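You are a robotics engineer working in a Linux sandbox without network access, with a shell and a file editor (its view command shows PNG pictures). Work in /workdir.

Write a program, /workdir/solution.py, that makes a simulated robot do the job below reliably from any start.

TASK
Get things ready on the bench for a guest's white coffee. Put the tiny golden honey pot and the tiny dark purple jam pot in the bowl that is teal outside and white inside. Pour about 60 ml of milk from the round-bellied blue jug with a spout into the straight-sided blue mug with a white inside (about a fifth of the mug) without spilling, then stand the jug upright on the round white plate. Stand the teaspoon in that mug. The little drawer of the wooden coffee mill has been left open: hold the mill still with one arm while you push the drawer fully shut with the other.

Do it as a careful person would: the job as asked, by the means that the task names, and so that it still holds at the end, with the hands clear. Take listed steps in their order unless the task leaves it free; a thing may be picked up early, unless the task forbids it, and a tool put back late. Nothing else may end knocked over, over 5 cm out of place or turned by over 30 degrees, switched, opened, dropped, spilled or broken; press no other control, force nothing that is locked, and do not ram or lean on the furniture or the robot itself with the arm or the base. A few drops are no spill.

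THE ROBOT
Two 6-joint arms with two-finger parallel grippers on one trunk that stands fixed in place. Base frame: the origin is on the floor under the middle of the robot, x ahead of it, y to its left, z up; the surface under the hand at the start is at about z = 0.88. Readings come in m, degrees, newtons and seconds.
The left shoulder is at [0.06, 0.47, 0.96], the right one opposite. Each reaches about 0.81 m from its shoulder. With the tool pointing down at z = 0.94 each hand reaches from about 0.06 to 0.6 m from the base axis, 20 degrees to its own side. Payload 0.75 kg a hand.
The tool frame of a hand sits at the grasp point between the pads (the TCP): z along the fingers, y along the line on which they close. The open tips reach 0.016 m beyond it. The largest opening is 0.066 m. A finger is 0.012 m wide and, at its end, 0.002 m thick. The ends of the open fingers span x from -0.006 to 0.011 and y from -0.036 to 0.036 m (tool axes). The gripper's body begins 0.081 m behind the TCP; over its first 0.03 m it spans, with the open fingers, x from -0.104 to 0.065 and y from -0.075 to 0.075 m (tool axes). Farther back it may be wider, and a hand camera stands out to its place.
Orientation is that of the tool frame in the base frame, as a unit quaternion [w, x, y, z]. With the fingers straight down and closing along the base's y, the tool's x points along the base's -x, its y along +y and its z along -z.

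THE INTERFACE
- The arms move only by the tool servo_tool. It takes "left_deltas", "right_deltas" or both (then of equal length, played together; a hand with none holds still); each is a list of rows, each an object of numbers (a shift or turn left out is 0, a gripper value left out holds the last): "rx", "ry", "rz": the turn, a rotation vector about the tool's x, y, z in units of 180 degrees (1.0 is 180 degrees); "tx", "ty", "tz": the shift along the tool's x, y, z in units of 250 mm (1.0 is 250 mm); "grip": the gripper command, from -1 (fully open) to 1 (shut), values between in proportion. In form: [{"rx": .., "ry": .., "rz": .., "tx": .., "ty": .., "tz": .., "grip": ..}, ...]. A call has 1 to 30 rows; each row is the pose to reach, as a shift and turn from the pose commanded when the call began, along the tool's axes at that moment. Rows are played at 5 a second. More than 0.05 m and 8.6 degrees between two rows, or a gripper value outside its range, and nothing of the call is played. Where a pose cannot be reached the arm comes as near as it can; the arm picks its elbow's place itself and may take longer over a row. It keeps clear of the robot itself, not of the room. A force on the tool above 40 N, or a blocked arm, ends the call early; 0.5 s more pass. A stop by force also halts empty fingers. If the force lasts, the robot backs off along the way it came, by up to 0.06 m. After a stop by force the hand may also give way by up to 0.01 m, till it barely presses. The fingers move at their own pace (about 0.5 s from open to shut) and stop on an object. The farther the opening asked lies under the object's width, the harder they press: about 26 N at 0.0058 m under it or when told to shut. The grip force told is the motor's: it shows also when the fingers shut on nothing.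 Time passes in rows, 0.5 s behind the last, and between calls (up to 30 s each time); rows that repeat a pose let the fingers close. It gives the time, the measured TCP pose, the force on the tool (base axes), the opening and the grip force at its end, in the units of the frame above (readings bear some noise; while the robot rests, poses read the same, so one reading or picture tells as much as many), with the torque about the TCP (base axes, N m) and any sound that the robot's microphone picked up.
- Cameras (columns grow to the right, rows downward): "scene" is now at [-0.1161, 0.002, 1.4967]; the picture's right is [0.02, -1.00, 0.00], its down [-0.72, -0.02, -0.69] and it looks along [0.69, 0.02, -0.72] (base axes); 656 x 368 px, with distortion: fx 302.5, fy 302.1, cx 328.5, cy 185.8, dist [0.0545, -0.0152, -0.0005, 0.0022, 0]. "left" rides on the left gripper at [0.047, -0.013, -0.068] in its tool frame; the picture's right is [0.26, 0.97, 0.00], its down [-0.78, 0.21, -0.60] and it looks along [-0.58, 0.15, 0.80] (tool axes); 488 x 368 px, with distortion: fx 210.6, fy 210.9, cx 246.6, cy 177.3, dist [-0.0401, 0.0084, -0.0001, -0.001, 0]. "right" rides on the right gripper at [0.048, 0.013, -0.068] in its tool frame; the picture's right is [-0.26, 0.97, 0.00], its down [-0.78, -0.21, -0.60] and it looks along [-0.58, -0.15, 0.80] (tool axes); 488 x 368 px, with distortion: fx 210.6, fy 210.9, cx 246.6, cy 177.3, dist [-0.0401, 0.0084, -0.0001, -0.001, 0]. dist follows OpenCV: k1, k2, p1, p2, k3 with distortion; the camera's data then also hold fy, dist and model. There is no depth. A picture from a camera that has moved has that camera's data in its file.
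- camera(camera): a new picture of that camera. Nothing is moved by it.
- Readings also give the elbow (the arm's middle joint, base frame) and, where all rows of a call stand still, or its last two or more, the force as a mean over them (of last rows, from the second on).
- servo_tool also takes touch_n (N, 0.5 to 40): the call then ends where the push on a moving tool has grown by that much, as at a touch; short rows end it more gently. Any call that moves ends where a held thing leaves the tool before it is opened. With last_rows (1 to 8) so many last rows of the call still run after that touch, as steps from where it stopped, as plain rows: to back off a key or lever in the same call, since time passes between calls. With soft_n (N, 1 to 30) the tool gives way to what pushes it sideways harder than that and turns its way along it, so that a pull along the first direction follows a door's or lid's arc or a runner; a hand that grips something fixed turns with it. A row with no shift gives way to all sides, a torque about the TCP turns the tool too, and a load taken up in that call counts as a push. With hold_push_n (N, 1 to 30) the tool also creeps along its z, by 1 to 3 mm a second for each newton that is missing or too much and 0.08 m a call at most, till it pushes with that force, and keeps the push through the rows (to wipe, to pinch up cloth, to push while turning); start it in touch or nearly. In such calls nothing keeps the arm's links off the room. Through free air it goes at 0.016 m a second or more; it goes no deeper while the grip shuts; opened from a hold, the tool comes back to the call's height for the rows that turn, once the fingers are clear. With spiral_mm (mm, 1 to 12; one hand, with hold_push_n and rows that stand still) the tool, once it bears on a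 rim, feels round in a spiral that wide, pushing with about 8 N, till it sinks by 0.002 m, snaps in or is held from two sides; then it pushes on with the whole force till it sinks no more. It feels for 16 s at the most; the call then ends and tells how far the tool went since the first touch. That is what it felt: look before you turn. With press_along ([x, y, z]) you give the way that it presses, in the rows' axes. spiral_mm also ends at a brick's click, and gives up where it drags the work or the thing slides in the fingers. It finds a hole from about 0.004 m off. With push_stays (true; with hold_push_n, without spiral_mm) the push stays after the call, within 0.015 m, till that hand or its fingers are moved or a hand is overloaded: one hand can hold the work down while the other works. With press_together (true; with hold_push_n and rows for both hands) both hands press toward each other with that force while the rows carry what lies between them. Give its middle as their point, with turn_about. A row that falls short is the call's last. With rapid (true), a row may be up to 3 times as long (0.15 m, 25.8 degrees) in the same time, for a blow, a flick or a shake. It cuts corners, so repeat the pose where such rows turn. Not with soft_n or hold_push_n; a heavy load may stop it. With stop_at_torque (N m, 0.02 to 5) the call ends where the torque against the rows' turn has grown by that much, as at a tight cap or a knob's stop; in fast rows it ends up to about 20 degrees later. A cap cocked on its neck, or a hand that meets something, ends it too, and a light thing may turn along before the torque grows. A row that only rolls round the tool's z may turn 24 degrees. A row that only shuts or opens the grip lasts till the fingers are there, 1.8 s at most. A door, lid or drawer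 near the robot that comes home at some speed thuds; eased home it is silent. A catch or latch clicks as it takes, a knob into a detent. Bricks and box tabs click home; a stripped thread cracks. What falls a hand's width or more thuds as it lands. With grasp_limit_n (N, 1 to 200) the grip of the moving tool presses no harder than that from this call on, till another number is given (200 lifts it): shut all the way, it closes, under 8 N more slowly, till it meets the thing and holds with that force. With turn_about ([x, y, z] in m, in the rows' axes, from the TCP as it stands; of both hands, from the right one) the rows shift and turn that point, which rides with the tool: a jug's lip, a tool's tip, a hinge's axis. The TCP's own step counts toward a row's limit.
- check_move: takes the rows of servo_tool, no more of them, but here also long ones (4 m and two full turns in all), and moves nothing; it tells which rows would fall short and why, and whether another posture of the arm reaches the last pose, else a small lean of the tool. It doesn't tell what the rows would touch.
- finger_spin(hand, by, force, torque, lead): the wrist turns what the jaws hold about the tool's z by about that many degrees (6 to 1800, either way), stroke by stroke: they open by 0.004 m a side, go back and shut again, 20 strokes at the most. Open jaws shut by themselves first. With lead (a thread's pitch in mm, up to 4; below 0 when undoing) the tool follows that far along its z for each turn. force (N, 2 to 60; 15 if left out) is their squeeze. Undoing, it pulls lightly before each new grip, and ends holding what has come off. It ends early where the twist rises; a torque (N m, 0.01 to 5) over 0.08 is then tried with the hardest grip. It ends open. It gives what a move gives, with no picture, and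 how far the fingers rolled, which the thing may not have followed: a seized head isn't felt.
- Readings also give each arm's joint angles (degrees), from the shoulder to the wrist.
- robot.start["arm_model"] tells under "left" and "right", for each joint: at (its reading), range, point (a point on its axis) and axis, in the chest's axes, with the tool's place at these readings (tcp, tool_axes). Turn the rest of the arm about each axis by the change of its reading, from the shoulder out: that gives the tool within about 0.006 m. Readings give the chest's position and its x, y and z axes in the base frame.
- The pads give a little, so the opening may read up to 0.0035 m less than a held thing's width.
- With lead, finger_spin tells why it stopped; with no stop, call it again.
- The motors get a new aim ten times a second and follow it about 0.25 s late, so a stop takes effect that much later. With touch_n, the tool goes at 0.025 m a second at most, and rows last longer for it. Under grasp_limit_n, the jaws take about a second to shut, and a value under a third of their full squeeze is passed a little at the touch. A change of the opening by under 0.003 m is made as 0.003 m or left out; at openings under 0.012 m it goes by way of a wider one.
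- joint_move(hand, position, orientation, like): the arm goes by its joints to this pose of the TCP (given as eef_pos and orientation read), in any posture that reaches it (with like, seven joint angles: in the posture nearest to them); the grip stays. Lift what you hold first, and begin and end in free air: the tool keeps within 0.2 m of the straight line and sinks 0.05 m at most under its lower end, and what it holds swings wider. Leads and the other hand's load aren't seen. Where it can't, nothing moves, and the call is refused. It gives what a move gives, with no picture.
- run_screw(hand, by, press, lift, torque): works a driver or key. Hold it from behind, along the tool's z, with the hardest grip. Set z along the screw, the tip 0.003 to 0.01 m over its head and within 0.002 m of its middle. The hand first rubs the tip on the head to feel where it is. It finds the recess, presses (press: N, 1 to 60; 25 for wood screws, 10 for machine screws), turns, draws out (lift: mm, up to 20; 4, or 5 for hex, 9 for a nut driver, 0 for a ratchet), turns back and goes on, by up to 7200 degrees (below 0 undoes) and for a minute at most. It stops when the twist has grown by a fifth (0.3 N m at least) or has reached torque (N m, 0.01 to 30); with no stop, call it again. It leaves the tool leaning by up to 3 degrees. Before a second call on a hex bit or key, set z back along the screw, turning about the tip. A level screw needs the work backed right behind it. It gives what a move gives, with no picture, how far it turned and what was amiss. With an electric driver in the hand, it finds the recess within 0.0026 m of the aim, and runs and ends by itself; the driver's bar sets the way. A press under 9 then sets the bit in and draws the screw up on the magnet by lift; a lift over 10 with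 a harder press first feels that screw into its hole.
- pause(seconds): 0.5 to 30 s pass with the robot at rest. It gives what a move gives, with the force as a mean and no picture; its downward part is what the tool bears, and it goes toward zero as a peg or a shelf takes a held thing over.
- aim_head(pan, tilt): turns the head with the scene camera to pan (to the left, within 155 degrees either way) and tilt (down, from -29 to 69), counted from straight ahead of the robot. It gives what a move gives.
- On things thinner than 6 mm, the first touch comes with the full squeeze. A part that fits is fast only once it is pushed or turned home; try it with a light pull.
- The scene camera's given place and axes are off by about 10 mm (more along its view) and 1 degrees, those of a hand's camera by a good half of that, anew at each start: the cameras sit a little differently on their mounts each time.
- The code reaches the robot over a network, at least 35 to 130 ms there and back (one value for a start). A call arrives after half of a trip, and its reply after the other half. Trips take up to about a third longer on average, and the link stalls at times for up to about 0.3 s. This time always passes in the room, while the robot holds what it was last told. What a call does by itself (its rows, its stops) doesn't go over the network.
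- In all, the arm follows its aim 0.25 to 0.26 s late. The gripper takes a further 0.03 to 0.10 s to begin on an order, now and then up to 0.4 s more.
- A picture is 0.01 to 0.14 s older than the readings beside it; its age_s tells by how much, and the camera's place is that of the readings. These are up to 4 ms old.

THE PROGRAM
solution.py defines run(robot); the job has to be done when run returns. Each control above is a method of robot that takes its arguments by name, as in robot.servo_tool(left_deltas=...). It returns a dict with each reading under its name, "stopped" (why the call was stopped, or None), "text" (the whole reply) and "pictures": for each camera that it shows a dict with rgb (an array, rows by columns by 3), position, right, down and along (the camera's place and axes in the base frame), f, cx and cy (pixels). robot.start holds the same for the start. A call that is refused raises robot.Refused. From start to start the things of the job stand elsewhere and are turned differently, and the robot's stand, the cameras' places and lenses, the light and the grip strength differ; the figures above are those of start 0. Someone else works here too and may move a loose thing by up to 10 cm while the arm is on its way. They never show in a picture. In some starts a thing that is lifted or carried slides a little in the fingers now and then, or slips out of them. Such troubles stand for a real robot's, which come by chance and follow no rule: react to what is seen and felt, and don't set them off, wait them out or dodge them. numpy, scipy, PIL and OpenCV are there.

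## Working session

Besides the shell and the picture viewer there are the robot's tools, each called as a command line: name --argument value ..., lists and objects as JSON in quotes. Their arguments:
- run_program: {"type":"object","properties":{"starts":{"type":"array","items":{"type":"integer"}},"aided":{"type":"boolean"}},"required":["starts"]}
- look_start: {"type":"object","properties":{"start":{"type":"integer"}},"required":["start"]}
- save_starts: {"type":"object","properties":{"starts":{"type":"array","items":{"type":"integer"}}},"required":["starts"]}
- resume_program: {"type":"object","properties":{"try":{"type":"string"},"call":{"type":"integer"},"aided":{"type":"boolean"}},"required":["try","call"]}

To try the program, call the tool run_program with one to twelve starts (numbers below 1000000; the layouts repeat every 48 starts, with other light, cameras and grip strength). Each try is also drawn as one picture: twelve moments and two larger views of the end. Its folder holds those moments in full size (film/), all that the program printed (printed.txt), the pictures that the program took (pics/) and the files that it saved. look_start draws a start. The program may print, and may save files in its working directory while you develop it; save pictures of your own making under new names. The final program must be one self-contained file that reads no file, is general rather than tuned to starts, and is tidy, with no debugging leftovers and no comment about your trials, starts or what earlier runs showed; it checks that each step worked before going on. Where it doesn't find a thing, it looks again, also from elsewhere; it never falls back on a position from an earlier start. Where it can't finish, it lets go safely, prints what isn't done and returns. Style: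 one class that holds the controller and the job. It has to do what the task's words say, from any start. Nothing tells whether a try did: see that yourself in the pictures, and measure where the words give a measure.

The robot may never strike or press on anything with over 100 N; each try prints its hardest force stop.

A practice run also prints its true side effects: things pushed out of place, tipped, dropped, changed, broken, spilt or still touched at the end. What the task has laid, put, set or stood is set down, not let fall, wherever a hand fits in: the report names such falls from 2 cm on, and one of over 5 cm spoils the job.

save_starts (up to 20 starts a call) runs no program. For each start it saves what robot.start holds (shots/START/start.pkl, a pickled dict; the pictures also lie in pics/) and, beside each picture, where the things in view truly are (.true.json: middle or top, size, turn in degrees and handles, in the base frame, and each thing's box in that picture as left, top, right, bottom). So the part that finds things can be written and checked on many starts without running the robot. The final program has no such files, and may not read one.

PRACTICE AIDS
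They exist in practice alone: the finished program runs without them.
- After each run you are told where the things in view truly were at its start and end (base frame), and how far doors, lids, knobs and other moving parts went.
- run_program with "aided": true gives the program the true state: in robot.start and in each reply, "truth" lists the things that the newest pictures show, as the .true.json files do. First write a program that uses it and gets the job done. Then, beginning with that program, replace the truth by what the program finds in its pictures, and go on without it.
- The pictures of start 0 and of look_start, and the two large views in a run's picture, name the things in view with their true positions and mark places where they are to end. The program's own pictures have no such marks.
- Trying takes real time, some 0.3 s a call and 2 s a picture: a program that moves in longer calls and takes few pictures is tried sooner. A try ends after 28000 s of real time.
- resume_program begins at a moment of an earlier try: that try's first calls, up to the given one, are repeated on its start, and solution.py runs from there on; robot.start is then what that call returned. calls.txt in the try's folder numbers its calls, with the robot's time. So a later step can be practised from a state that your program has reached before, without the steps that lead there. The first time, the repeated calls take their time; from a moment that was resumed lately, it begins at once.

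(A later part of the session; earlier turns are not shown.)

run_program --starts '[262,263,264,265,266,267,268,269,270,271,272,273]'

```text
start 262: the program ran to its end; ended at 285 s after 248 calls; force stops 0; side effects: none; picture: runs/053_start262/film.png
truly, at the start (base frame, m): small honey pot middle [0.367, 0.281, 0.9], turned -90.0 degrees; bowl top [0.388, 0.417, 0.887], turned -150.0 degrees; small jam pot middle [0.484, 0.276, 0.9], turned -170.0 degrees; milk jug middle [0.319, 0.077, 0.93], turned -20.0 degrees; blue mug middle [0.431, -0.062, 0.924], turned -9.0 degrees; plate top [0.41, -0.26, 0.885], turned 0.0 degrees; coffee mill middle [0.559, 0.114, 0.978], turned -153.0 degrees; coffee mill drawer middle [0.527, 0.177, 0.921], slid to 0.06 (shut 0.0, open 0.075); teaspoon middle [0.315, -0.064, 0.887], turned 98.0 degrees; mug top [0.413, -0.059, 0.886], turned -9.0 degrees; coffee mill crank middle [0.505, 0.087, 1.101], turned to 0.0 degrees (shut 0.0, open 360.0); teal breakfast bowl middle [0.388, 0.417, 0.911], turned -150.0 degrees; plate middle [0.41, -0.26, 0.891], turned 0.0 degrees; orange half middle [0.581, 0.288, 0.912], turned 8.0 degrees; orange half middle [0.579, 0.371, 0.912], turned -67.0 degrees; lettuce leaf middle [0.579, -0.263, 0.893], turned -90.0 degrees
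truly, at the end (base frame, m): small honey pot middle [0.402, 0.404, 0.908], turned -74.0 degrees; bowl top [0.387, 0.418, 0.887], turned -150.0 degrees; small jam pot middle [0.373, 0.432, 0.908], turned -154.0 degrees; milk jug middle [0.398, -0.248, 0.935], turned 136.0 degrees; blue mug middle [0.431, -0.062, 0.924], turned -9.0 degrees; plate top [0.41, -0.26, 0.885], turned 0.0 degrees; coffee mill middle [0.56, 0.113, 0.978], turned -153.0 degrees; coffee mill drawer middle [0.555, 0.123, 0.921], slid to 0.0 (shut 0.0, open 0.075); teaspoon middle [0.405, -0.083, 0.952], turned 65.0 degrees; mug top [0.413, -0.059, 0.886], turned -9.0 degrees; teal breakfast bowl middle [0.387, 0.418, 0.911], turned -150.0 degrees; plate middle [0.41, -0.26, 0.891], turned 0.0 degrees; coffee mill crank middle [0.506, 0.086, 1.101], turned to -0.4 degrees (shut 0.0, open 360.0); orange half middle [0.579, 0.371, 0.912], turned -67.0 degrees; orange half middle [0.581, 0.288, 0.912], turned 8.0 degrees; orange half middle [0.58, 0.453, 0.912], turned 58.0 degrees
truly, parts that move: coffee mill drawer slides from 0 (shut) to 75 (open) mm: 60 at the start, -0 to 60 on the way, 0 at the end; coffee mill crank turns from 0 (shut) to 360 (open) degrees: 0 at the start, -0.4 to 0.3 on the way, -0.4 at the end
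At 34 s: the jam is not where it was.
The mug holds about 56 ml of milk.
All done.

start 263: the program ran to its end; ended at 277 s after 232 calls; force stops 0; side effects: none; picture: runs/053_start263/film.png
truly, at the start (base frame, m): small honey pot middle [0.341, 0.198, 0.9], turned 14.0 degrees; bowl top [0.388, 0.465, 0.887], turned -54.0 degrees; small jam pot middle [0.477, 0.288, 0.9], turned 7.0 degrees; milk jug middle [0.389, 0.114, 0.93], turned 7.0 degrees; blue mug middle [0.457, -0.065, 0.924], turned 88.0 degrees; plate top [0.369, -0.329, 0.885], turned 5.0 degrees; coffee mill middle [0.605, 0.102, 0.979], turned -21.0 degrees; coffee mill drawer middle [0.58, 0.036, 0.923], slid to 0.0596 (shut 0.0, open 0.075); teaspoon middle [0.32, -0.1, 0.887], turned -90.0 degrees; mug top [0.456, -0.084, 0.886], turned 88.0 degrees; plate middle [0.369, -0.329, 0.891], turned 5.0 degrees; coffee mill crank middle [0.663, 0.083, 1.102], turned to -0.4 degrees (shut 0.0, open 360.0); teal breakfast bowl middle [0.388, 0.465, 0.911], turned -54.0 degrees; orange half middle [0.581, 0.288, 0.912], turned 8.0 degrees; lettuce leaf middle [0.577, -0.078, 0.894], turned -92.0 degrees; lettuce leaf middle [0.578, -0.17, 0.894], turned -89.0 degrees
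truly, at the end (base frame, m): small honey pot middle [0.401, 0.454, 0.909], turned 60.0 degrees; bowl top [0.387, 0.468, 0.887], turned -51.0 degrees; small jam pot middle [0.374, 0.483, 0.908], turned 20.0 degrees; milk jug middle [0.358, -0.316, 0.935], turned 137.0 degrees; blue mug middle [0.457, -0.065, 0.924], turned 88.0 degrees; plate top [0.369, -0.329, 0.885], turned 5.0 degrees; coffee mill middle [0.61, 0.102, 0.978], turned -25.0 degrees; coffee mill drawer middle [0.606, 0.092, 0.921], slid to 0.0 (shut 0.0, open 0.075); teaspoon middle [0.458, -0.111, 0.952], turned 89.0 degrees; mug top [0.456, -0.084, 0.886], turned 88.0 degrees; plate middle [0.369, -0.329, 0.891], turned 5.0 degrees; teal breakfast bowl middle [0.387, 0.468, 0.911], turned -51.0 degrees; orange half middle [0.579, 0.371, 0.912], turned -67.0 degrees; orange half middle [0.581, 0.288, 0.912], turned 8.0 degrees; orange half middle [0.58, 0.453, 0.912], turned 58.0 degrees; lettuce leaf middle [0.579, -0.263, 0.893], turned -90.0 degrees
truly, parts that move: coffee mill drawer slides from 0 (shut) to 75 (open) mm: 59.6 at the start, -0 to 59.6 on the way, 0 at the end; coffee mill crank turns from 0 (shut) to 360 (open) degrees: -0.4 at the start, -0.4 to 0.2 on the way, 0.2 at the end
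The mug holds about 57 ml of milk.
All done.

start 264: the program ran to its end; ended at 307 s after 264 calls; force stops 0; side effects: none; picture: runs/053_start264/film.png
truly, at the start (base frame, m): small honey pot middle [0.302, 0.155, 0.9], turned -98.0 degrees; bowl top [0.338, 0.39, 0.887], turned 134.0 degrees; small jam pot middle [0.387, 0.181, 0.9], turned -16.0 degrees; milk jug middle [0.328, -0.02, 0.93], turned 0.0 degrees; blue mug middle [0.387, -0.143, 0.924], turned 172.0 degrees; plate top [0.332, -0.357, 0.885], turned -177.0 degrees; coffee mill middle [0.45, 0.06, 0.978], turned -90.0 degrees; coffee mill drawer middle [0.379, 0.06, 0.921], slid to 0.06 (shut 0.0, open 0.075); teaspoon middle [0.27, -0.15, 0.887], turned -90.0 degrees; mug top [0.405, -0.145, 0.886], turned 172.0 degrees; coffee mill crank middle [0.45, 0.0, 1.101], turned to 0.0 degrees (shut 0.0, open 360.0); plate middle [0.332, -0.357, 0.891], turned -177.0 degrees; lettuce leaf middle [0.529, -0.313, 0.893], turned -90.0 degrees; orange half middle [0.531, 0.238, 0.912], turned 8.0 degrees; teal breakfast bowl middle [0.338, 0.39, 0.911], turned 134.0 degrees; orange half middle [0.529, 0.321, 0.912], turned -67.0 degrees
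truly, at the end (base frame, m): small honey pot middle [0.324, 0.403, 0.908], turned -50.0 degrees; bowl top [0.338, 0.389, 0.887], turned 135.0 degrees; small jam pot middle [0.354, 0.374, 0.91], turned -33.0 degrees; milk jug middle [0.346, -0.354, 0.935], turned 16.0 degrees; blue mug middle [0.387, -0.143, 0.924], turned 172.0 degrees; plate top [0.332, -0.357, 0.885], turned -177.0 degrees; coffee mill middle [0.448, 0.06, 0.978], turned -92.0 degrees; coffee mill drawer middle [0.437, 0.06, 0.921], slid to -0.0 (shut 0.0, open 0.075); teaspoon middle [0.404, -0.173, 0.953], turned 99.0 degrees; mug top [0.405, -0.145, 0.886], turned 172.0 degrees; teal breakfast bowl middle [0.338, 0.389, 0.911], turned 135.0 degrees; plate middle [0.332, -0.357, 0.891], turned -177.0 degrees; orange half middle [0.529, 0.321, 0.912], turned -67.0 degrees; orange half middle [0.53, 0.403, 0.912], turned 58.0 degrees; lettuce leaf middle [0.529, -0.313, 0.893], turned -90.0 degrees; orange half middle [0.531, 0.238, 0.912], turned 8.0 degrees
truly, parts that move: coffee mill drawer slides from 0 (shut) to 75 (open) mm: 60 at the start, -0 to 60.2 on the way, -0 at the end; coffee mill crank turns from 0 (shut) to 360 (open) degrees: 0 at the start, 0 to 0.7 on the way, 0.7 at the end
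The mug holds about 57 ml of milk.
All done.

start 265: the program ran to its end; ended at 306 s after 264 calls; force stops 0; side effects: none; picture: runs/053_start265/film.png
truly, at the start (base frame, m): small honey pot middle [0.42, 0.227, 0.9], turned -152.0 degrees; bowl top [0.329, 0.468, 0.887], turned -74.0 degrees; small jam pot middle [0.365, 0.118, 0.9], turned -52.0 degrees; milk jug middle [0.276, 0.054, 0.93], turned 99.0 degrees; blue mug middle [0.367, -0.101, 0.924], turned -161.0 degrees; plate top [0.36, -0.31, 0.885], turned 0.0 degrees; coffee mill middle [0.554, 0.041, 0.978], turned -156.0 degrees; coffee mill drawer middle [0.525, 0.106, 0.921], slid to 0.06 (shut 0.0, open 0.075); teaspoon middle [0.27, -0.15, 0.887], turned -90.0 degrees; mug top [0.385, -0.095, 0.886], turned -161.0 degrees; coffee mill crank middle [0.499, 0.016, 1.101], turned to 0.0 degrees (shut 0.0, open 360.0); plate middle [0.36, -0.31, 0.891], turned 0.0 degrees; orange half middle [0.531, 0.238, 0.912], turned 8.0 degrees; orange half middle [0.529, 0.321, 0.912], turned -67.0 degrees; lettuce leaf middle [0.529, -0.313, 0.893], turned -90.0 degrees; teal breakfast bowl middle [0.329, 0.468, 0.911], turned -74.0 degrees
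truly, at the end (base frame, m): small honey pot middle [0.327, 0.488, 0.908], turned -118.0 degrees; bowl top [0.329, 0.468, 0.887], turned -74.0 degrees; small jam pot middle [0.329, 0.446, 0.91], turned 42.0 degrees; milk jug middle [0.349, -0.299, 0.935], turned 136.0 degrees; blue mug middle [0.367, -0.101, 0.924], turned -161.0 degrees; plate top [0.36, -0.31, 0.885], turned 0.0 degrees; coffee mill middle [0.555, 0.038, 0.978], turned -156.0 degrees; coffee mill drawer middle [0.55, 0.048, 0.921], slid to 0.0 (shut 0.0, open 0.075); teaspoon middle [0.36, -0.091, 0.952], turned -18.0 degrees; mug top [0.385, -0.095, 0.886], turned -161.0 degrees; teal breakfast bowl middle [0.329, 0.468, 0.911], turned -74.0 degrees; plate middle [0.36, -0.31, 0.891], turned 0.0 degrees; orange half middle [0.529, 0.321, 0.912], turned -67.0 degrees; orange half middle [0.53, 0.403, 0.912], turned 58.0 degrees; lettuce leaf middle [0.529, -0.313, 0.893], turned -90.0 degrees; orange half middle [0.531, 0.238, 0.912], turned 8.0 degrees
truly, parts that move: coffee mill drawer slides from 0 (shut) to 75 (open) mm: 60 at the start, -0 to 60 on the way, 0 at the end; coffee mill crank turns from 0 (shut) to 360 (open) degrees: 0 at the start, 0 to 0.1 on the way, -0 at the end
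At 100 s: the jug has slid in the fingers.
The mug holds about 57 ml of milk.
All done.

start 266: the program ran to its end; ended at 280 s after 244 calls; force stops 0; side effects: none; picture: runs/053_start266/film.png
truly, at the start (base frame, m): small honey pot middle [0.29, 0.098, 0.9], turned -103.0 degrees; bowl top [0.28, 0.269, 0.887], turned -180.0 degrees; small jam pot middle [0.388, 0.241, 0.9], turned -7.0 degrees; milk jug middle [0.331, -0.013, 0.93], turned 8.0 degrees; blue mug middle [0.361, -0.13, 0.924], turned 180.0 degrees; plate top [0.36, -0.31, 0.885], turned 0.0 degrees; coffee mill middle [0.509, 0.076, 0.978], turned -164.0 degrees; coffee mill drawer middle [0.49, 0.144, 0.921], slid to 0.06 (shut 0.0, open 0.075); teaspoon middle [0.27, -0.15, 0.887], turned -90.0 degrees; mug top [0.38, -0.13, 0.886], turned 180.0 degrees; coffee mill crank middle [0.451, 0.06, 1.101], turned to 0.0 degrees (shut 0.0, open 360.0); teal breakfast bowl middle [0.28, 0.269, 0.911], turned -180.0 degrees; plate middle [0.36, -0.31, 0.891], turned 0.0 degrees; lettuce leaf middle [0.529, -0.313, 0.893], turned -90.0 degrees; orange half middle [0.531, 0.238, 0.912], turned 8.0 degrees; orange half middle [0.529, 0.321, 0.912], turned -67.0 degrees
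truly, at the end (base frame, m): small honey pot middle [0.295, 0.282, 0.908], turned -116.0 degrees; bowl top [0.28, 0.269, 0.887], turned -180.0 degrees; small jam pot middle [0.265, 0.254, 0.91], turned 32.0 degrees; milk jug middle [0.38, -0.31, 0.935], turned 1.0 degrees; blue mug middle [0.361, -0.13, 0.924], turned 180.0 degrees; plate top [0.36, -0.31, 0.885], turned 0.0 degrees; coffee mill middle [0.514, 0.074, 0.978], turned -164.0 degrees; coffee mill drawer middle [0.511, 0.084, 0.921], slid to 0.0 (shut 0.0, open 0.075); teaspoon middle [0.364, -0.15, 0.953], turned 53.0 degrees; mug top [0.38, -0.13, 0.886], turned 180.0 degrees; teal breakfast bowl middle [0.28, 0.269, 0.911], turned -180.0 degrees; plate middle [0.36, -0.31, 0.891], turned 0.0 degrees; coffee mill crank middle [0.456, 0.057, 1.101], turned to -0.3 degrees (shut 0.0, open 360.0); orange half middle [0.529, 0.321, 0.912], turned -67.0 degrees; orange half middle [0.53, 0.403, 0.912], turned 58.0 degrees; lettuce leaf middle [0.529, -0.313, 0.893], turned -90.0 degrees
truly, parts that move: coffee mill drawer slides from 0 (shut) to 75 (open) mm: 60 at the start, -0 to 60 on the way, 0 at the end; coffee mill crank turns from 0 (shut) to 360 (open) degrees: 0 at the start, -0.3 to 0 on the way, -0.3 at the end
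The mug holds about 57 ml of milk.
All done.

start 267: the program ran to its end; ended at 346 s after 281 calls; force stops 0; side effects: none; picture: runs/053_start267/film.png
truly, at the start (base frame, m): small honey pot middle [0.392, 0.153, 0.9], turned -42.0 degrees; bowl top [0.461, 0.37, 0.887], turned -78.0 degrees; small jam pot middle [0.538, 0.23, 0.9], turned -113.0 degrees; milk jug middle [0.428, 0.03, 0.93], turned 0.0 degrees; blue mug middle [0.461, -0.08, 0.924], turned 180.0 degrees; plate top [0.46, -0.26, 0.885], turned 0.0 degrees; coffee mill middle [0.55, 0.11, 0.978], turned -90.0 degrees; coffee mill drawer middle [0.479, 0.11, 0.921], slid to 0.06 (shut 0.0, open 0.075); teaspoon middle [0.37, -0.1, 0.887], turned -90.0 degrees; mug top [0.48, -0.08, 0.886], turned 180.0 degrees; coffee mill crank middle [0.55, 0.05, 1.101], turned to 0.0 degrees (shut 0.0, open 360.0); teal breakfast bowl middle [0.461, 0.37, 0.911], turned -78.0 degrees; plate middle [0.46, -0.26, 0.891], turned 0.0 degrees; orange half middle [0.631, 0.288, 0.912], turned 8.0 degrees
truly, at the end (base frame, m): small honey pot middle [0.475, 0.356, 0.908], turned -31.0 degrees; bowl top [0.461, 0.37, 0.887], turned -78.0 degrees; small jam pot middle [0.444, 0.386, 0.911], turned 145.0 degrees; milk jug middle [0.475, -0.279, 0.935], turned -57.0 degrees; blue mug middle [0.461, -0.08, 0.924], turned 180.0 degrees; plate top [0.46, -0.26, 0.885], turned 0.0 degrees; coffee mill middle [0.639, 0.098, 0.978], turned -86.0 degrees; coffee mill drawer middle [0.628, 0.097, 0.921], slid to -0.0 (shut 0.0, open 0.075); teaspoon middle [0.454, -0.085, 0.953], turned -1.0 degrees; mug top [0.48, -0.08, 0.886], turned 180.0 degrees; teal breakfast bowl middle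 [0.461, 0.37, 0.911], turned -78.0 degrees; plate middle [0.46, -0.26, 0.891], turned 0.0 degrees; orange half middle [0.629, 0.371, 0.912], turned -67.0 degrees
truly, parts that move: coffee mill drawer slides from 0 (shut) to 75 (open) mm: 60 at the start, -0 to 60.2 on the way, -0 at the end; coffee mill crank turns from 0 (shut) to 360 (open) degrees: 0 at the start, -0.7 to 1.6 on the way, -0.7 at the end
The mug holds about 56 ml of milk.
At 283 s: the mill is not where it was.
All done.

start 268: the program ran to its end; ended at 320 s after 276 calls; force stops 2, the hardest at 43 N; side effects: none; picture: runs/053_start268/film.png
truly, at the start (base frame, m): small honey pot middle [0.289, 0.194, 0.9], turned 92.0 degrees; bowl top [0.355, 0.368, 0.887], turned -35.0 degrees; small jam pot middle [0.35, 0.183, 0.9], turned -81.0 degrees; milk jug middle [0.277, 0.004, 0.93], turned 102.0 degrees; blue mug middle [0.361, -0.13, 0.924], turned 180.0 degrees; plate top [0.36, -0.31, 0.885], turned 0.0 degrees; coffee mill middle [0.491, 0.033, 0.978], turned -85.0 degrees; coffee mill drawer middle [0.42, 0.027, 0.921], slid to 0.06 (shut 0.0, open 0.075); teaspoon middle [0.27, -0.15, 0.887], turned -90.0 degrees; mug top [0.38, -0.13, 0.886], turned 180.0 degrees; coffee mill crank middle [0.496, -0.027, 1.101], turned to 0.0 degrees (shut 0.0, open 360.0); plate middle [0.36, -0.31, 0.891], turned 0.0 degrees; teal breakfast bowl middle [0.355, 0.368, 0.911], turned -35.0 degrees; lettuce leaf middle [0.527, -0.128, 0.894], turned -92.0 degrees; orange half middle [0.531, 0.238, 0.912], turned 8.0 degrees; lettuce leaf middle [0.528, -0.22, 0.894], turned -89.0 degrees
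truly, at the end (base frame, m): small honey pot middle [0.369, 0.382, 0.908], turned 108.0 degrees; bowl top [0.355, 0.368, 0.887], turned -35.0 degrees; small jam pot middle [0.342, 0.351, 0.91], turned -36.0 degrees; milk jug middle [0.379, -0.308, 0.935], turned 1.0 degrees; blue mug middle [0.361, -0.13, 0.924], turned 180.0 degrees; plate top [0.36, -0.31, 0.885], turned 0.0 degrees; coffee mill middle [0.483, 0.031, 0.978], turned -93.0 degrees; coffee mill drawer middle [0.472, 0.032, 0.921], slid to 0.0 (shut 0.0, open 0.075); teaspoon middle [0.355, -0.128, 0.952], turned -12.0 degrees; mug top [0.38, -0.13, 0.886], turned 180.0 degrees; teal breakfast bowl middle [0.355, 0.368, 0.911], turned -35.0 degrees; plate middle [0.36, -0.31, 0.891], turned 0.0 degrees; orange half middle [0.529, 0.321, 0.912], turned -67.0 degrees; orange half middle [0.53, 0.403, 0.912], turned 58.0 degrees; lettuce leaf middle [0.529, -0.313, 0.893], turned -90.0 degrees; orange half middle [0.531, 0.238, 0.912], turned 8.0 degrees
truly, parts that move: coffee mill drawer slides from 0 (shut) to 75 (open) mm: 60 at the start, -0 to 60.1 on the way, 0 at the end; coffee mill crank turns from 0 (shut) to 360 (open) degrees: 0 at the start, 0 to 0.7 on the way, 0.7 at the end
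At 68 s: the right arm was stopped in row 3 (right hand): the force on the tool passed its limit at 40 N (the readings are from after the stop).
At 88 s: the right arm was stopped in row 1 (right hand): the force on the tool passed its limit at 43 N (the readings are from after the stop).
The mug holds about 61 ml of milk.
All done.

start 269: the program ran to its end; ended at 309 s after 250 calls; force stops 0; side effects: none; picture: runs/053_start269/film.png
truly, at the start (base frame, m): small honey pot middle [0.508, 0.264, 0.9], turned -125.0 degrees; bowl top [0.447, 0.389, 0.887], turned -11.0 degrees; small jam pot middle [0.585, 0.24, 0.9], turned 31.0 degrees; milk jug middle [0.478, 0.03, 0.93], turned 0.0 degrees; blue mug middle [0.532, -0.067, 0.924], turned 7.0 degrees; plate top [0.51, -0.26, 0.885], turned 0.0 degrees; coffee mill middle [0.6, 0.11, 0.978], turned -90.0 degrees; coffee mill drawer middle [0.529, 0.11, 0.921], slid to 0.06 (shut 0.0, open 0.075); teaspoon middle [0.42, -0.1, 0.887], turned -90.0 degrees; coffee mill crank middle [0.6, 0.05, 1.101], turned to 0.0 degrees (shut 0.0, open 360.0); teal breakfast bowl middle [0.447, 0.389, 0.911], turned -11.0 degrees; plate middle [0.51, -0.26, 0.891], turned 0.0 degrees
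truly, at the end (base frame, m): small honey pot middle [0.448, 0.369, 0.908], turned -95.0 degrees; bowl top [0.447, 0.389, 0.887], turned -10.0 degrees; small jam pot middle [0.446, 0.41, 0.909], turned -144.0 degrees; milk jug middle [0.514, -0.277, 0.935], turned -75.0 degrees; blue mug middle [0.532, -0.067, 0.924], turned 7.0 degrees; plate top [0.51, -0.26, 0.885], turned 0.0 degrees; coffee mill middle [0.6, 0.11, 0.978], turned -90.0 degrees; coffee mill drawer middle [0.589, 0.11, 0.921], slid to 0.0 (shut 0.0, open 0.075); teaspoon middle [0.49, -0.074, 0.951], turned 1.0 degrees; mug top [0.514, -0.069, 0.886], turned 7.0 degrees; teal breakfast bowl middle [0.447, 0.389, 0.911], turned -10.0 degrees; plate middle [0.51, -0.26, 0.891], turned 0.0 degrees
truly, parts that move: coffee mill drawer slides from 0 (shut) to 75 (open) mm: 60 at the start, -0 to 60 on the way, 0 at the end; coffee mill crank turns from 0 (shut) to 360 (open) degrees: 0 at the start, 0 to 0.2 on the way, 0.2 at the end
The mug holds about 57 ml of milk.
All done.

start 270: the program ran to its end; ended at 283 s after 243 calls; force stops 0; side effects: none; picture: runs/053_start270/film.png
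truly, at the start (base frame, m): small honey pot middle [0.306, 0.186, 0.9], turned -9.0 degrees; bowl top [0.415, 0.305, 0.887], turned -173.0 degrees; small jam pot middle [0.46, 0.137, 0.9], turned -69.0 degrees; milk jug middle [0.381, 0.012, 0.93], turned -47.0 degrees; blue mug middle [0.422, -0.161, 0.924], turned -164.0 degrees; plate top [0.41, -0.36, 0.885], turned 0.0 degrees; coffee mill middle [0.591, -0.016, 0.978], turned -103.0 degrees; coffee mill drawer middle [0.522, 0.0, 0.921], slid to 0.06 (shut 0.0, open 0.075); teaspoon middle [0.32, -0.2, 0.887], turned -90.0 degrees; coffee mill crank middle [0.578, -0.075, 1.101], turned to 0.0 degrees (shut 0.0, open 360.0); teal breakfast bowl middle [0.415, 0.305, 0.911], turned -173.0 degrees; egg middle [0.579, 0.502, 0.91], turned 161.0 degrees; plate middle [0.41, -0.36, 0.891], turned 0.0 degrees; egg middle [0.594, 0.544, 0.91], turned 95.0 degrees; orange half middle [0.58, 0.353, 0.912], turned 58.0 degrees; egg middle [0.595, 0.585, 0.91], turned 57.0 degrees
truly, at the end (base frame, m): small honey pot middle [0.414, 0.324, 0.908], turned 21.0 degrees; bowl top [0.415, 0.305, 0.887], turned -172.0 degrees; small jam pot middle [0.418, 0.283, 0.91], turned -36.0 degrees; milk jug middle [0.43, -0.364, 0.935], turned -14.0 degrees; blue mug middle [0.422, -0.161, 0.924], turned -164.0 degrees; plate top [0.41, -0.36, 0.885], turned 0.0 degrees; coffee mill middle [0.678, 0.013, 0.978], turned -103.0 degrees; coffee mill drawer middle [0.667, 0.016, 0.921], slid to 0.0 (shut 0.0, open 0.075); teaspoon middle [0.418, -0.169, 0.953], turned 41.0 degrees; mug top [0.44, -0.156, 0.886], turned -164.0 degrees; teal breakfast bowl middle [0.415, 0.305, 0.911], turned -172.0 degrees; plate middle [0.41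, -0.36, 0.891], turned 0.0 degrees; orange half middle [0.58, 0.353, 0.912], turned 58.0 degrees; orange half middle [0.579, 0.271, 0.912], turned -67.0 degrees; lettuce leaf middle [0.579, -0.363, 0.893], turned -90.0 degrees; egg middle [0.579, 0.502, 0.91], turned 161.0 degrees
truly, parts that move: coffee mill drawer slides from 0 (shut) to 75 (open) mm: 60 at the start, -0 to 60 on the way, 0 at the end; coffee mill crank turns from 0 (shut) to 360 (open) degrees: 0 at the start, 0 to 0.6 on the way, 0.6 at the end
The mug holds about 59 ml of milk.
At 228 s: the mill is not where it was.
All done.

start 271: the program ran to its end; ended at 278 s after 247 calls; force stops 0; side effects: none; picture: runs/053_start271/film.png
truly, at the start (base frame, m): small honey pot middle [0.326, 0.152, 0.9], turned 54.0 degrees; bowl top [0.34, 0.378, 0.887], turned 93.0 degrees; small jam pot middle [0.44, 0.201, 0.9], turned 157.0 degrees; milk jug middle [0.271, 0.035, 0.93], turned 80.0 degrees; blue mug middle [0.397, -0.105, 0.924], turned -23.0 degrees; plate top [0.34, -0.372, 0.885], turned -169.0 degrees; coffee mill middle [0.531, 0.062, 0.978], turned -94.0 degrees; coffee mill drawer middle [0.46, 0.067, 0.921], slid to 0.06 (shut 0.0, open 0.075); teaspoon middle [0.27, -0.15, 0.887], turned -90.0 degrees; mug top [0.38, -0.098, 0.886], turned -23.0 degrees; plate middle [0.34, -0.372, 0.891], turned -169.0 degrees; coffee mill crank middle [0.527, 0.002, 1.101], turned to 0.0 degrees (shut 0.0, open 360.0); lettuce leaf middle [0.529, -0.313, 0.893], turned -90.0 degrees; teal breakfast bowl middle [0.34, 0.378, 0.911], turned 93.0 degrees; orange half middle [0.531, 0.238, 0.912], turned 8.0 degrees; lettuce leaf middle [0.528, -0.22, 0.894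], turned -89.0 degrees
truly, at the end (base frame, m): small honey pot middle [0.34, 0.398, 0.908], turned 80.0 degrees; bowl top [0.34, 0.378, 0.887], turned 93.0 degrees; small jam pot middle [0.341, 0.357, 0.909], turned -173.0 degrees; milk jug middle [0.331, -0.357, 0.935], turned 121.0 degrees; blue mug middle [0.397, -0.105, 0.924], turned -23.0 degrees; plate top [0.34, -0.372, 0.885], turned -169.0 degrees; coffee mill middle [0.531, 0.064, 0.978], turned -93.0 degrees; coffee mill drawer middle [0.52, 0.065, 0.921], slid to -0.0 (shut 0.0, open 0.075); teaspoon middle [0.354, -0.098, 0.953], turned -7.0 degrees; mug top [0.38, -0.098, 0.886], turned -23.0 degrees; teal breakfast bowl middle [0.34, 0.378, 0.911], turned 93.0 degrees; plate middle [0.34, -0.372, 0.891], turned -169.0 degrees; orange half middle [0.529, 0.321, 0.912], turned -67.0 degrees; orange half middle [0.53, 0.403, 0.912], turned 58.0 degrees; lettuce leaf middle [0.529, -0.313, 0.893], turned -90.0 degrees; orange half middle [0.531, 0.238, 0.912], turned 8.0 degrees
truly, parts that move: coffee mill drawer slides from 0 (shut) to 75 (open) mm: 60 at the start, -0 to 60.2 on the way, -0 at the end; coffee mill crank turns from 0 (shut) to 360 (open) degrees: 0 at the start, 0 to 0 on the way, 0 at the end
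The mug holds about 56 ml of milk.
All done.

start 272: the program ran to its end; ended at 238 s after 197 calls; force stops 0; side effects: none; picture: runs/053_start272/film.png
truly, at the start (base frame, m): small honey pot middle [0.347, 0.198, 0.9], turned 117.0 degrees; bowl top [0.362, 0.406, 0.887], turned 163.0 degrees; small jam pot middle [0.417, 0.177, 0.9], turned -20.0 degrees; milk jug middle [0.311, 0.078, 0.93], turned -99.0 degrees; blue mug middle [0.411, -0.13, 0.924], turned 180.0 degrees; plate top [0.384, -0.426, 0.885], turned 95.0 degrees; coffee mill middle [0.561, 0.062, 0.978], turned -92.0 degrees; coffee mill drawer middle [0.49, 0.065, 0.921], slid to 0.06 (shut 0.0, open 0.075); teaspoon middle [0.314, -0.12, 0.887], turned 82.0 degrees; mug top [0.43, -0.13, 0.886], turned 180.0 degrees; plate middle [0.384, -0.426, 0.891], turned 95.0 degrees; coffee mill crank middle [0.559, 0.002, 1.101], turned to 0.0 degrees (shut 0.0, open 360.0); teal breakfast bowl middle [0.362, 0.406, 0.911], turned 163.0 degrees; lettuce leaf middle [0.579, -0.313, 0.893], turned -90.0 degrees; orange half middle [0.581, 0.238, 0.912], turned 8.0 degrees
truly, at the end (base frame, m): small honey pot middle [0.343, 0.406, 0.908], turned 176.0 degrees; bowl top [0.362, 0.406, 0.887], turned 163.0 degrees; small jam pot middle [0.384, 0.408, 0.91], turned -22.0 degrees; milk jug middle [0.402, -0.431, 0.935], turned -14.0 degrees; blue mug middle [0.411, -0.13, 0.924], turned 180.0 degrees; plate top [0.384, -0.426, 0.885], turned 95.0 degrees; coffee mill middle [0.564, 0.069, 0.978], turned -89.0 degrees; coffee mill drawer middle [0.553, 0.068, 0.921], slid to 0.0 (shut 0.0, open 0.075); teaspoon middle [0.436, -0.155, 0.951], turned 99.0 degrees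; mug top [0.43, -0.13, 0.886], turned 180.0 degrees; teal breakfast bowl middle [0.362, 0.406, 0.911], turned 163.0 degrees; plate middle [0.384, -0.426, 0.891], turned 95.0 degrees; orange half middle [0.579, 0.321, 0.912], turned -67.0 degrees; orange half middle [0.58, 0.403, 0.912], turned 58.0 degrees; lettuce leaf middle [0.579, -0.313, 0.893], turned -90.0 degrees; orange half middle [0.581, 0.238, 0.912], turned 8.0 degrees
truly, parts that move: coffee mill drawer slides from 0 (shut) to 75 (open) mm: 60 at the start, -0 to 60 on the way, 0 at the end; coffee mill crank turns from 0 (shut) to 360 (open) degrees: 0 at the start, 0 to 0.1 on the way, 0.1 at the end
The mug holds about 57 ml of milk.
All done.

start 273: the program ran to its end; ended at 292 s after 234 calls; force stops 0; side effects: none; picture: runs/053_start273/film.png
truly, at the start (base frame, m): small honey pot middle [0.336, 0.117, 0.9], turned -51.0 degrees; bowl top [0.371, 0.293, 0.887], turned -92.0 degrees; small jam pot middle [0.421, 0.158, 0.9], turned -61.0 degrees; milk jug middle [0.315, -0.057, 0.93], turned -167.0 degrees; blue mug middle [0.423, -0.186, 0.924], turned -13.0 degrees; plate top [0.41, -0.36, 0.885], turned 0.0 degrees; coffee mill middle [0.5, 0.01, 0.978], turned -90.0 degrees; coffee mill drawer middle [0.429, 0.01, 0.921], slid to 0.06 (shut 0.0, open 0.075); teaspoon middle [0.32, -0.2, 0.887], turned -90.0 degrees; mug top [0.405, -0.182, 0.886], turned -13.0 degrees; coffee mill crank middle [0.5, -0.05, 1.101], turned to 0.0 degrees (shut 0.0, open 360.0); teal breakfast bowl middle [0.371, 0.293, 0.911], turned -92.0 degrees; plate middle [0.41, -0.36, 0.891], turned 0.0 degrees; egg middle [0.579, 0.502, 0.91], turned 161.0 degrees;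 lettuce leaf middle [0.577, -0.178, 0.894], turned -92.0 degrees; egg middle [0.594, 0.544, 0.91], turned 95.0 degrees
truly, at the end (base frame, m): small honey pot middle [0.372, 0.273, 0.908], turned -26.0 degrees; bowl top [0.371, 0.293, 0.887], turned -92.0 degrees; small jam pot middle [0.372, 0.313, 0.909], turned -26.0 degrees; milk jug middle [0.432, -0.352, 0.935], turned 15.0 degrees; blue mug middle [0.423, -0.186, 0.924], turned -13.0 degrees; plate top [0.41, -0.36, 0.885], turned 0.0 degrees; coffee mill middle [0.499, 0.011, 0.978], turned -91.0 degrees; coffee mill drawer middle [0.488, 0.011, 0.921], slid to 0.0 (shut 0.0, open 0.075); teaspoon middle [0.428, -0.173, 0.951], turned -152.0 degrees; mug top [0.405, -0.182, 0.886], turned -13.0 degrees; teal breakfast bowl middle [0.371, 0.293, 0.911], turned -92.0 degrees; plate middle [0.41, -0.36, 0.891], turned 0.0 degrees; coffee mill crank middle [0.497, -0.049, 1.101], turned to -0.3 degrees (shut 0.0, open 360.0); orange half middle [0.58, 0.353, 0.912], turned 58.0 degrees; lettuce leaf middle [0.579, -0.363, 0.893], turned -90.0 degrees; orange half middle [0.579, 0.271, 0.912], turned -67.0 degrees
truly, parts that move: coffee mill drawer slides from 0 (shut) to 75 (open) mm: 60 at the start, -0 to 60 on the way, 0 at the end; coffee mill crank turns from 0 (shut) to 360 (open) degrees: 0 at the start, -0.3 to 0 on the way, -0.3 at the end
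The mug holds about 57 ml of milk.
All done.
```

```bash
cd /workdir; grep -v "spot\|register\|candidate\|clutter" runs/053_start268/log.txt | cut -c1-220 | sed -n '1,200p' | grep -n -B14 -A8 TROUBLE | head -120; sed -n 50,100p runs/053_start268/calls.txt | cut -c1-200
```

```text
98-    settle left [-1.6 -0.2  3.7] [[0.2, -0.1, 0.5, 0.2, -0.1, 0.4], [0.2, -0.5, 0.1, -0.1, -0.3, 0.2]]
99-      #56 servo l n=1 t=59.8 p=[0.2603, 0.3667, 1.1719] w=0.0658 g=0.0 F=[0.8, -1.8, -8.7] q=[17, -29, 97, 11, 101, -40] 
100- t=59.8 prospects [0.0113 0.013  0.0116]
101- t=59.8 choose jug right 0.0493 [ 0.09  0.   -1.  ] [-1.    0.   -0.09]
102-      #57 servo r n=11 t=63.2 p=[0.2834, -0.0228, 1.0314] w=0.0661 g=0.0 F=[-11.5, -23.4, -10.1] q=[62, 29, 53, 3, 96, -45] 
103-    settle right [-2.1 -0.7 -2.9] [[0.2, -0.3, 0.0, 0.0, -0.5, 0.0], [0.0, 0.0, 1.1, -0.2, 0.0, 0.2]]
104-  [32] t=63.2 cpu=9 right bowl:0.65 jug:1.00 
105-      #59 servo r n=1 t=64.2 p=[0.2865, -0.026, 1.0306] w=0.0661 g=0.1 F=[14.1, 27.0, 9.3] q=[62, 29, 55, 3, 96, -43] 
106-    settle right [-1.2  0.9  0.3] [[0.2, -0.3, -0.2, -0.0, -0.5, 0.1], [0.2, 0.1, 1.1, -0.2, 0.1, 0.2]]
107-      #60 servo r n=2 t=65.3 p=[0.2868, -0.0251, 1.0046] w=0.0661 g=0.1 F=[13.4, 24.0, 6.7] q=[62, 28, 60, 4, 90, -43] 
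108-    settle right [-0.  -1.   1.1] [[0.2, -0.3, -0.0, 0.2, -0.5, 0.1], [0.0, -0.2, 1.1, -0.2, 0.1, 0.4]]
109-  [33] t=65.3 cpu=9 right bowl:0.59 drawer:0.39 jug:0.98 mill:0.72 
110-      #62 servo r n=3 t=67.0 p=[0.2863, -0.0211, 0.9986] w=0.0661 g=0.0 F=[1.0, 2.5, 3.1] q=[61, 27, 63, 5, 86, -44] stopped in row 3 (right hand): the force on the tool passed its limit at 40 N (the readings are from af
111-      #63 joint r n=0 t=67.8 p=[0.2865, -0.0214, 0.9987] w=0.0661 g=0.0 F=[-7.7, -13.6, -8.9] q=[61, 27, 63, 5, 86, -44]  stops so far: 1, the hardest at 40 N
112: t=67.8 TROUBLE the right arm was stopped in row 3 (right hand): the force on the tool passed its limit at 40 N (the readings are from after the stop)
113-      #64 servo r n=1 t=68.5 p=[0.2866, -0.0214, 0.999] w=0.0661 g=0.1 F=[-7.3, -10.7, -8.2] q=[61, 27, 63, 5, 86, -44]  stops so far: 1, the hardest at 40 N
114-      #65 servo r n=7 t=70.5 p=[0.2899, -0.0307, 1.0702] w=0.0661 g=0.1 F=[-13.3, -22.7, -12.8] q=[61, 28, 49, 4, 100, -44]  stops so far: 1, the hardest at 40 N
115-      #66 servo r n=11 t=73.3 p=[0.2609, -0.3632, 1.1661] w=0.0661 g=0.0 F=[10.4, 5.7, 9.2] q=[17, -28, 98, 13, 101, -46]  stops so far: 1, the hardest at 40 N
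116-    settle right [-1.6 -0.4 -2. ] [[0.2, -0.3, 0.4, -0.1, -0.3, 0.1], [0.3, -0.3, 1.1, -0.2, 0.1, 0.1]]
117-  [34] t=73.3 cpu=10 scene bowl:0.77 jug:0.84 mill:0.83 mug:0.83 plate:0.88 spoon:0.74 
118-  [35] t=73.3 cpu=10 scene  
119-  [36] t=73.3 cpu=10 left bowl:0.71 drawer:0.76 mill:0.81 mug:0.68 
120-  [37] t=73.3 cpu=10 right bowl:0.52 drawer:0.87 jug:1.00 mill:0.72 mug:0.85 plate:0.86 spoon:0.96 
--
133-      #72 servo r n=3 t=79.8 p=[0.2872, -0.0235, 0.9998] w=0.0661 g=0.1 F=[3.1, 3.9, 7.0] q=[62, 29, 60, 4, 90, -43]  stops so far: 1, the hardest at 40 N
134-      #73 servo r n=1 t=80.6 p=[0.2885, -0.0287, 0.9998] w=0.0661 g=0.0 F=[8.3, 14.8, -0.4] q=[61, 29, 60, 4, 92, -43]  stops so far: 1, the hardest at 40 N
135-      #74 servo r n=1 t=81.3 p=[0.287, -0.0255, 1.0048] w=0.0661 g=0.0 F=[9.4, 17.5, 1.7] q=[61, 28, 60, 4, 91, -43]  stops so far: 1, the hardest at 40 N
136-      #75 servo r n=1 t=82.1 p=[0.2891, -0.0205, 1.0083] w=0.0661 g=0.0 F=[-10.4, -19.7, -6.0] q=[61, 28, 59, 4, 90, -43]  stops so far: 1, the hardest at 40 N
137-    settle right [2.4 4.  4.9] [[0.1, -0.5, 0.4, 0.0, -0.0, 0.3], [-0.1, -0.1, 1.4, -0.2, -0.9, -0.2]]
138-  [45] t=82.1 cpu=12 right bowl:0.48 drawer:0.78 jug:0.97 mill:0.65 
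139-      #77 servo r n=1 t=83.1 p=[0.2883, -0.0214, 1.0106] w=0.0661 g=0.1 F=[-9.5, -17.9, -6.7] q=[61, 29, 58, 4, 91, -43]  stops so far: 1, the hardest at 40 N
140-      #78 servo r n=1 t=83.8 p=[0.2867, -0.0248, 1.0104] w=0.0661 g=0.0 F=[8.6, 15.8, 1.2] q=[61, 29, 58, 4, 92, -43]  stops so far: 1, the hardest at 40 N
141-      #79 servo r n=1 t=84.6 p=[0.2853, -0.0267, 1.0067] w=0.0661 g=0.0 F=[13.8, 25.4, 7.2] q=[61, 29, 59, 4, 92, -43]  stops so far: 1, the hardest at 40 N
142-      #80 servo r n=1 t=85.4 p=[0.2874, -0.023, 1.0141] w=0.0661 g=0.1 F=[-3.2, -4.2, -9.0] q=[61, 29, 58, 4, 92, -43]  stops so far: 1, the hardest at 40 N
143-    settle right [-0.1  2.   5.4] [[0.4, -0.3, 0.2, 0.0, 0.2, 0.1], [-0.1, -0.1, -0.3, -0.3, 0.0, -0.1]]
144-      #81 servo r n=3 t=86.5 p=[0.2869, -0.0202, 0.9986] w=0.0661 g=0.0 F=[5.5, 9.7, 37.3] q=[61, 28, 63, 5, 86, -44]  stops so far: 1, the hardest at 40 N
145-      #82 servo r n=1 t=87.4 p=[0.2859, -0.0197, 0.9986] w=0.0661 g=0.1 F=[-1.8, -3.4, -1.1] q=[61, 27, 63, 5, 86, -44] stopped in row 1 (right hand): the force on the tool passed its limit at 43 N (the readings are from
146-      #83 joint r n=0 t=88.2 p=[0.2866, -0.0202, 0.9965] w=0.0661 g=0.0 F=[1.7, 5.9, 7.7] q=[61, 27, 64, 5, 85, -44]  stops so far: 2, the hardest at 43 N
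147: t=88.2 TROUBLE the right arm was stopped in row 1 (right hand): the force on the tool passed its limit at 43 N (the readings are from after the stop)
148-      #84 servo r n=1 t=89.0 p=[0.2866, -0.0203, 0.996] w=0.0661 g=0.1 F=[3.7, 5.4, 7.6] q=[61, 27, 64, 5, 85, -44]  stops so far: 2, the hardest at 43 N
149-      #85 servo r n=7 t=90.9 p=[0.2902, -0.029, 1.0464] w=0.0661 g=0.1 F=[-14.4, -22.9, -11.7] q=[61, 29, 51, 4, 98, -43]  stops so far: 2, the hardest at 43 N
150-      #86 servo r n=11 t=93.7 p=[0.2588, -0.3622, 1.1672] w=0.0661 g=0.0 F=[2.1, 2.1, -5.5] q=[17, -29, 98, 13, 101, -46]  stops so far: 2, the hardest at 43 N
151-    settle right [-2.5  0.4 -0.6] [[0.3, -1.8, -1.3, 0.0, 0.2, -0.3], [0.2, -0.6, 0.2, 0.3, 0.9, 0.2]]
152-  [46] t=93.7 cpu=12 scene bowl:0.66 jug:0.79 mill:0.85 mug:0.85 plate:0.89 spoon:0.76 
153-  [47] t=93.7 cpu=12 scene  
154-  [48] t=93.7 cpu=12 left bowl:0.72 drawer:0.71 mill:0.83 mug:0.68 
155-  [49] t=93.7 cpu=12 right bowl:0.70 drawer:1.00 jug:0.97 mill:0.73 mug:0.87 plate:0.85 spoon:0.96 
50 52.5 s servo_tool
51 53.5 s servo_tool
52 55.5 s servo_tool
53 55.5 s camera
54 55.7 s camera
55 58.9 s servo_tool
56 59.8 s servo_tool
57 63.2 s servo_tool
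58 63.3 s camera
59 64.2 s servo_tool
60 65.3 s servo_tool
61 65.3 s camera
62 67.0 s servo_tool
63 67.8 s joint_move
64 68.5 s servo_tool
65 70.5 s servo_tool
66 73.3 s servo_tool
67 73.4 s camera
68 73.5 s camera
69 73.6 s camera
70 78.4 s servo_tool
71 78.5 s camera
72 79.8 s servo_tool
73 80.6 s servo_tool
74 81.3 s servo_tool
75 82.1 s servo_tool
76 82.2 s camera
77 83.1 s servo_tool
78 83.8 s servo_tool
79 84.6 s servo_tool
80 85.4 s servo_tool
81 86.5 s servo_tool
82 87.4 s servo_tool
83 88.2 s joint_move
84 89.0 s servo_tool
85 90.9 s servo_tool
86 93.7 s servo_tool
87 93.8 s camera
88 93.9 s camera
89 94.0 s camera
90 98.9 s servo_tool
91 99.7 s servo_tool
92 99.7 s camera
93 100.8 s servo_tool
94 101.6 s servo_tool
95 101.7 s camera
96 103.0 s servo_tool
97 103.7 s servo_tool
98 104.5 s servo_tool
99 105.5 s servo_tool
100 105.5 s camera
```

```bash
cd /workdir; grep  "note" runs/053_start265/log.txt | cut -c1-200 | head -40; ls runs/053_start265 | head -30; ls runs/053_start265/film
```

```text
calls.txt
clutter.png
film
film.png
log.txt
ov_001_left.jpg
ov_002_right.jpg
ov_003_scene.jpg
ov_004_scene.jpg
ov_005_left.jpg
ov_006_right.jpg
ov_007_scene.jpg
ov_008_left.jpg
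ov_009_right.jpg
ov_010_scene.jpg
ov_011_left.jpg
ov_012_right.jpg
ov_013_scene.jpg
ov_014_left.jpg
ov_015_right.jpg
ov_016_left.jpg
ov_017_left.jpg
ov_018_left.jpg
ov_019_left.jpg
ov_020_left.jpg
ov_021_left.jpg
ov_022_left.jpg
ov_023_scene.jpg
ov_024_left.jpg
ov_025_left.jpg
00_0s.png
01_25s.png
02_44s.png
03_60s.png
04_83s.png
05_106s.png
06_130s.png
07_161s.png
08_204s.png
09_223s.png
10_262s.png
11_306s.png
```

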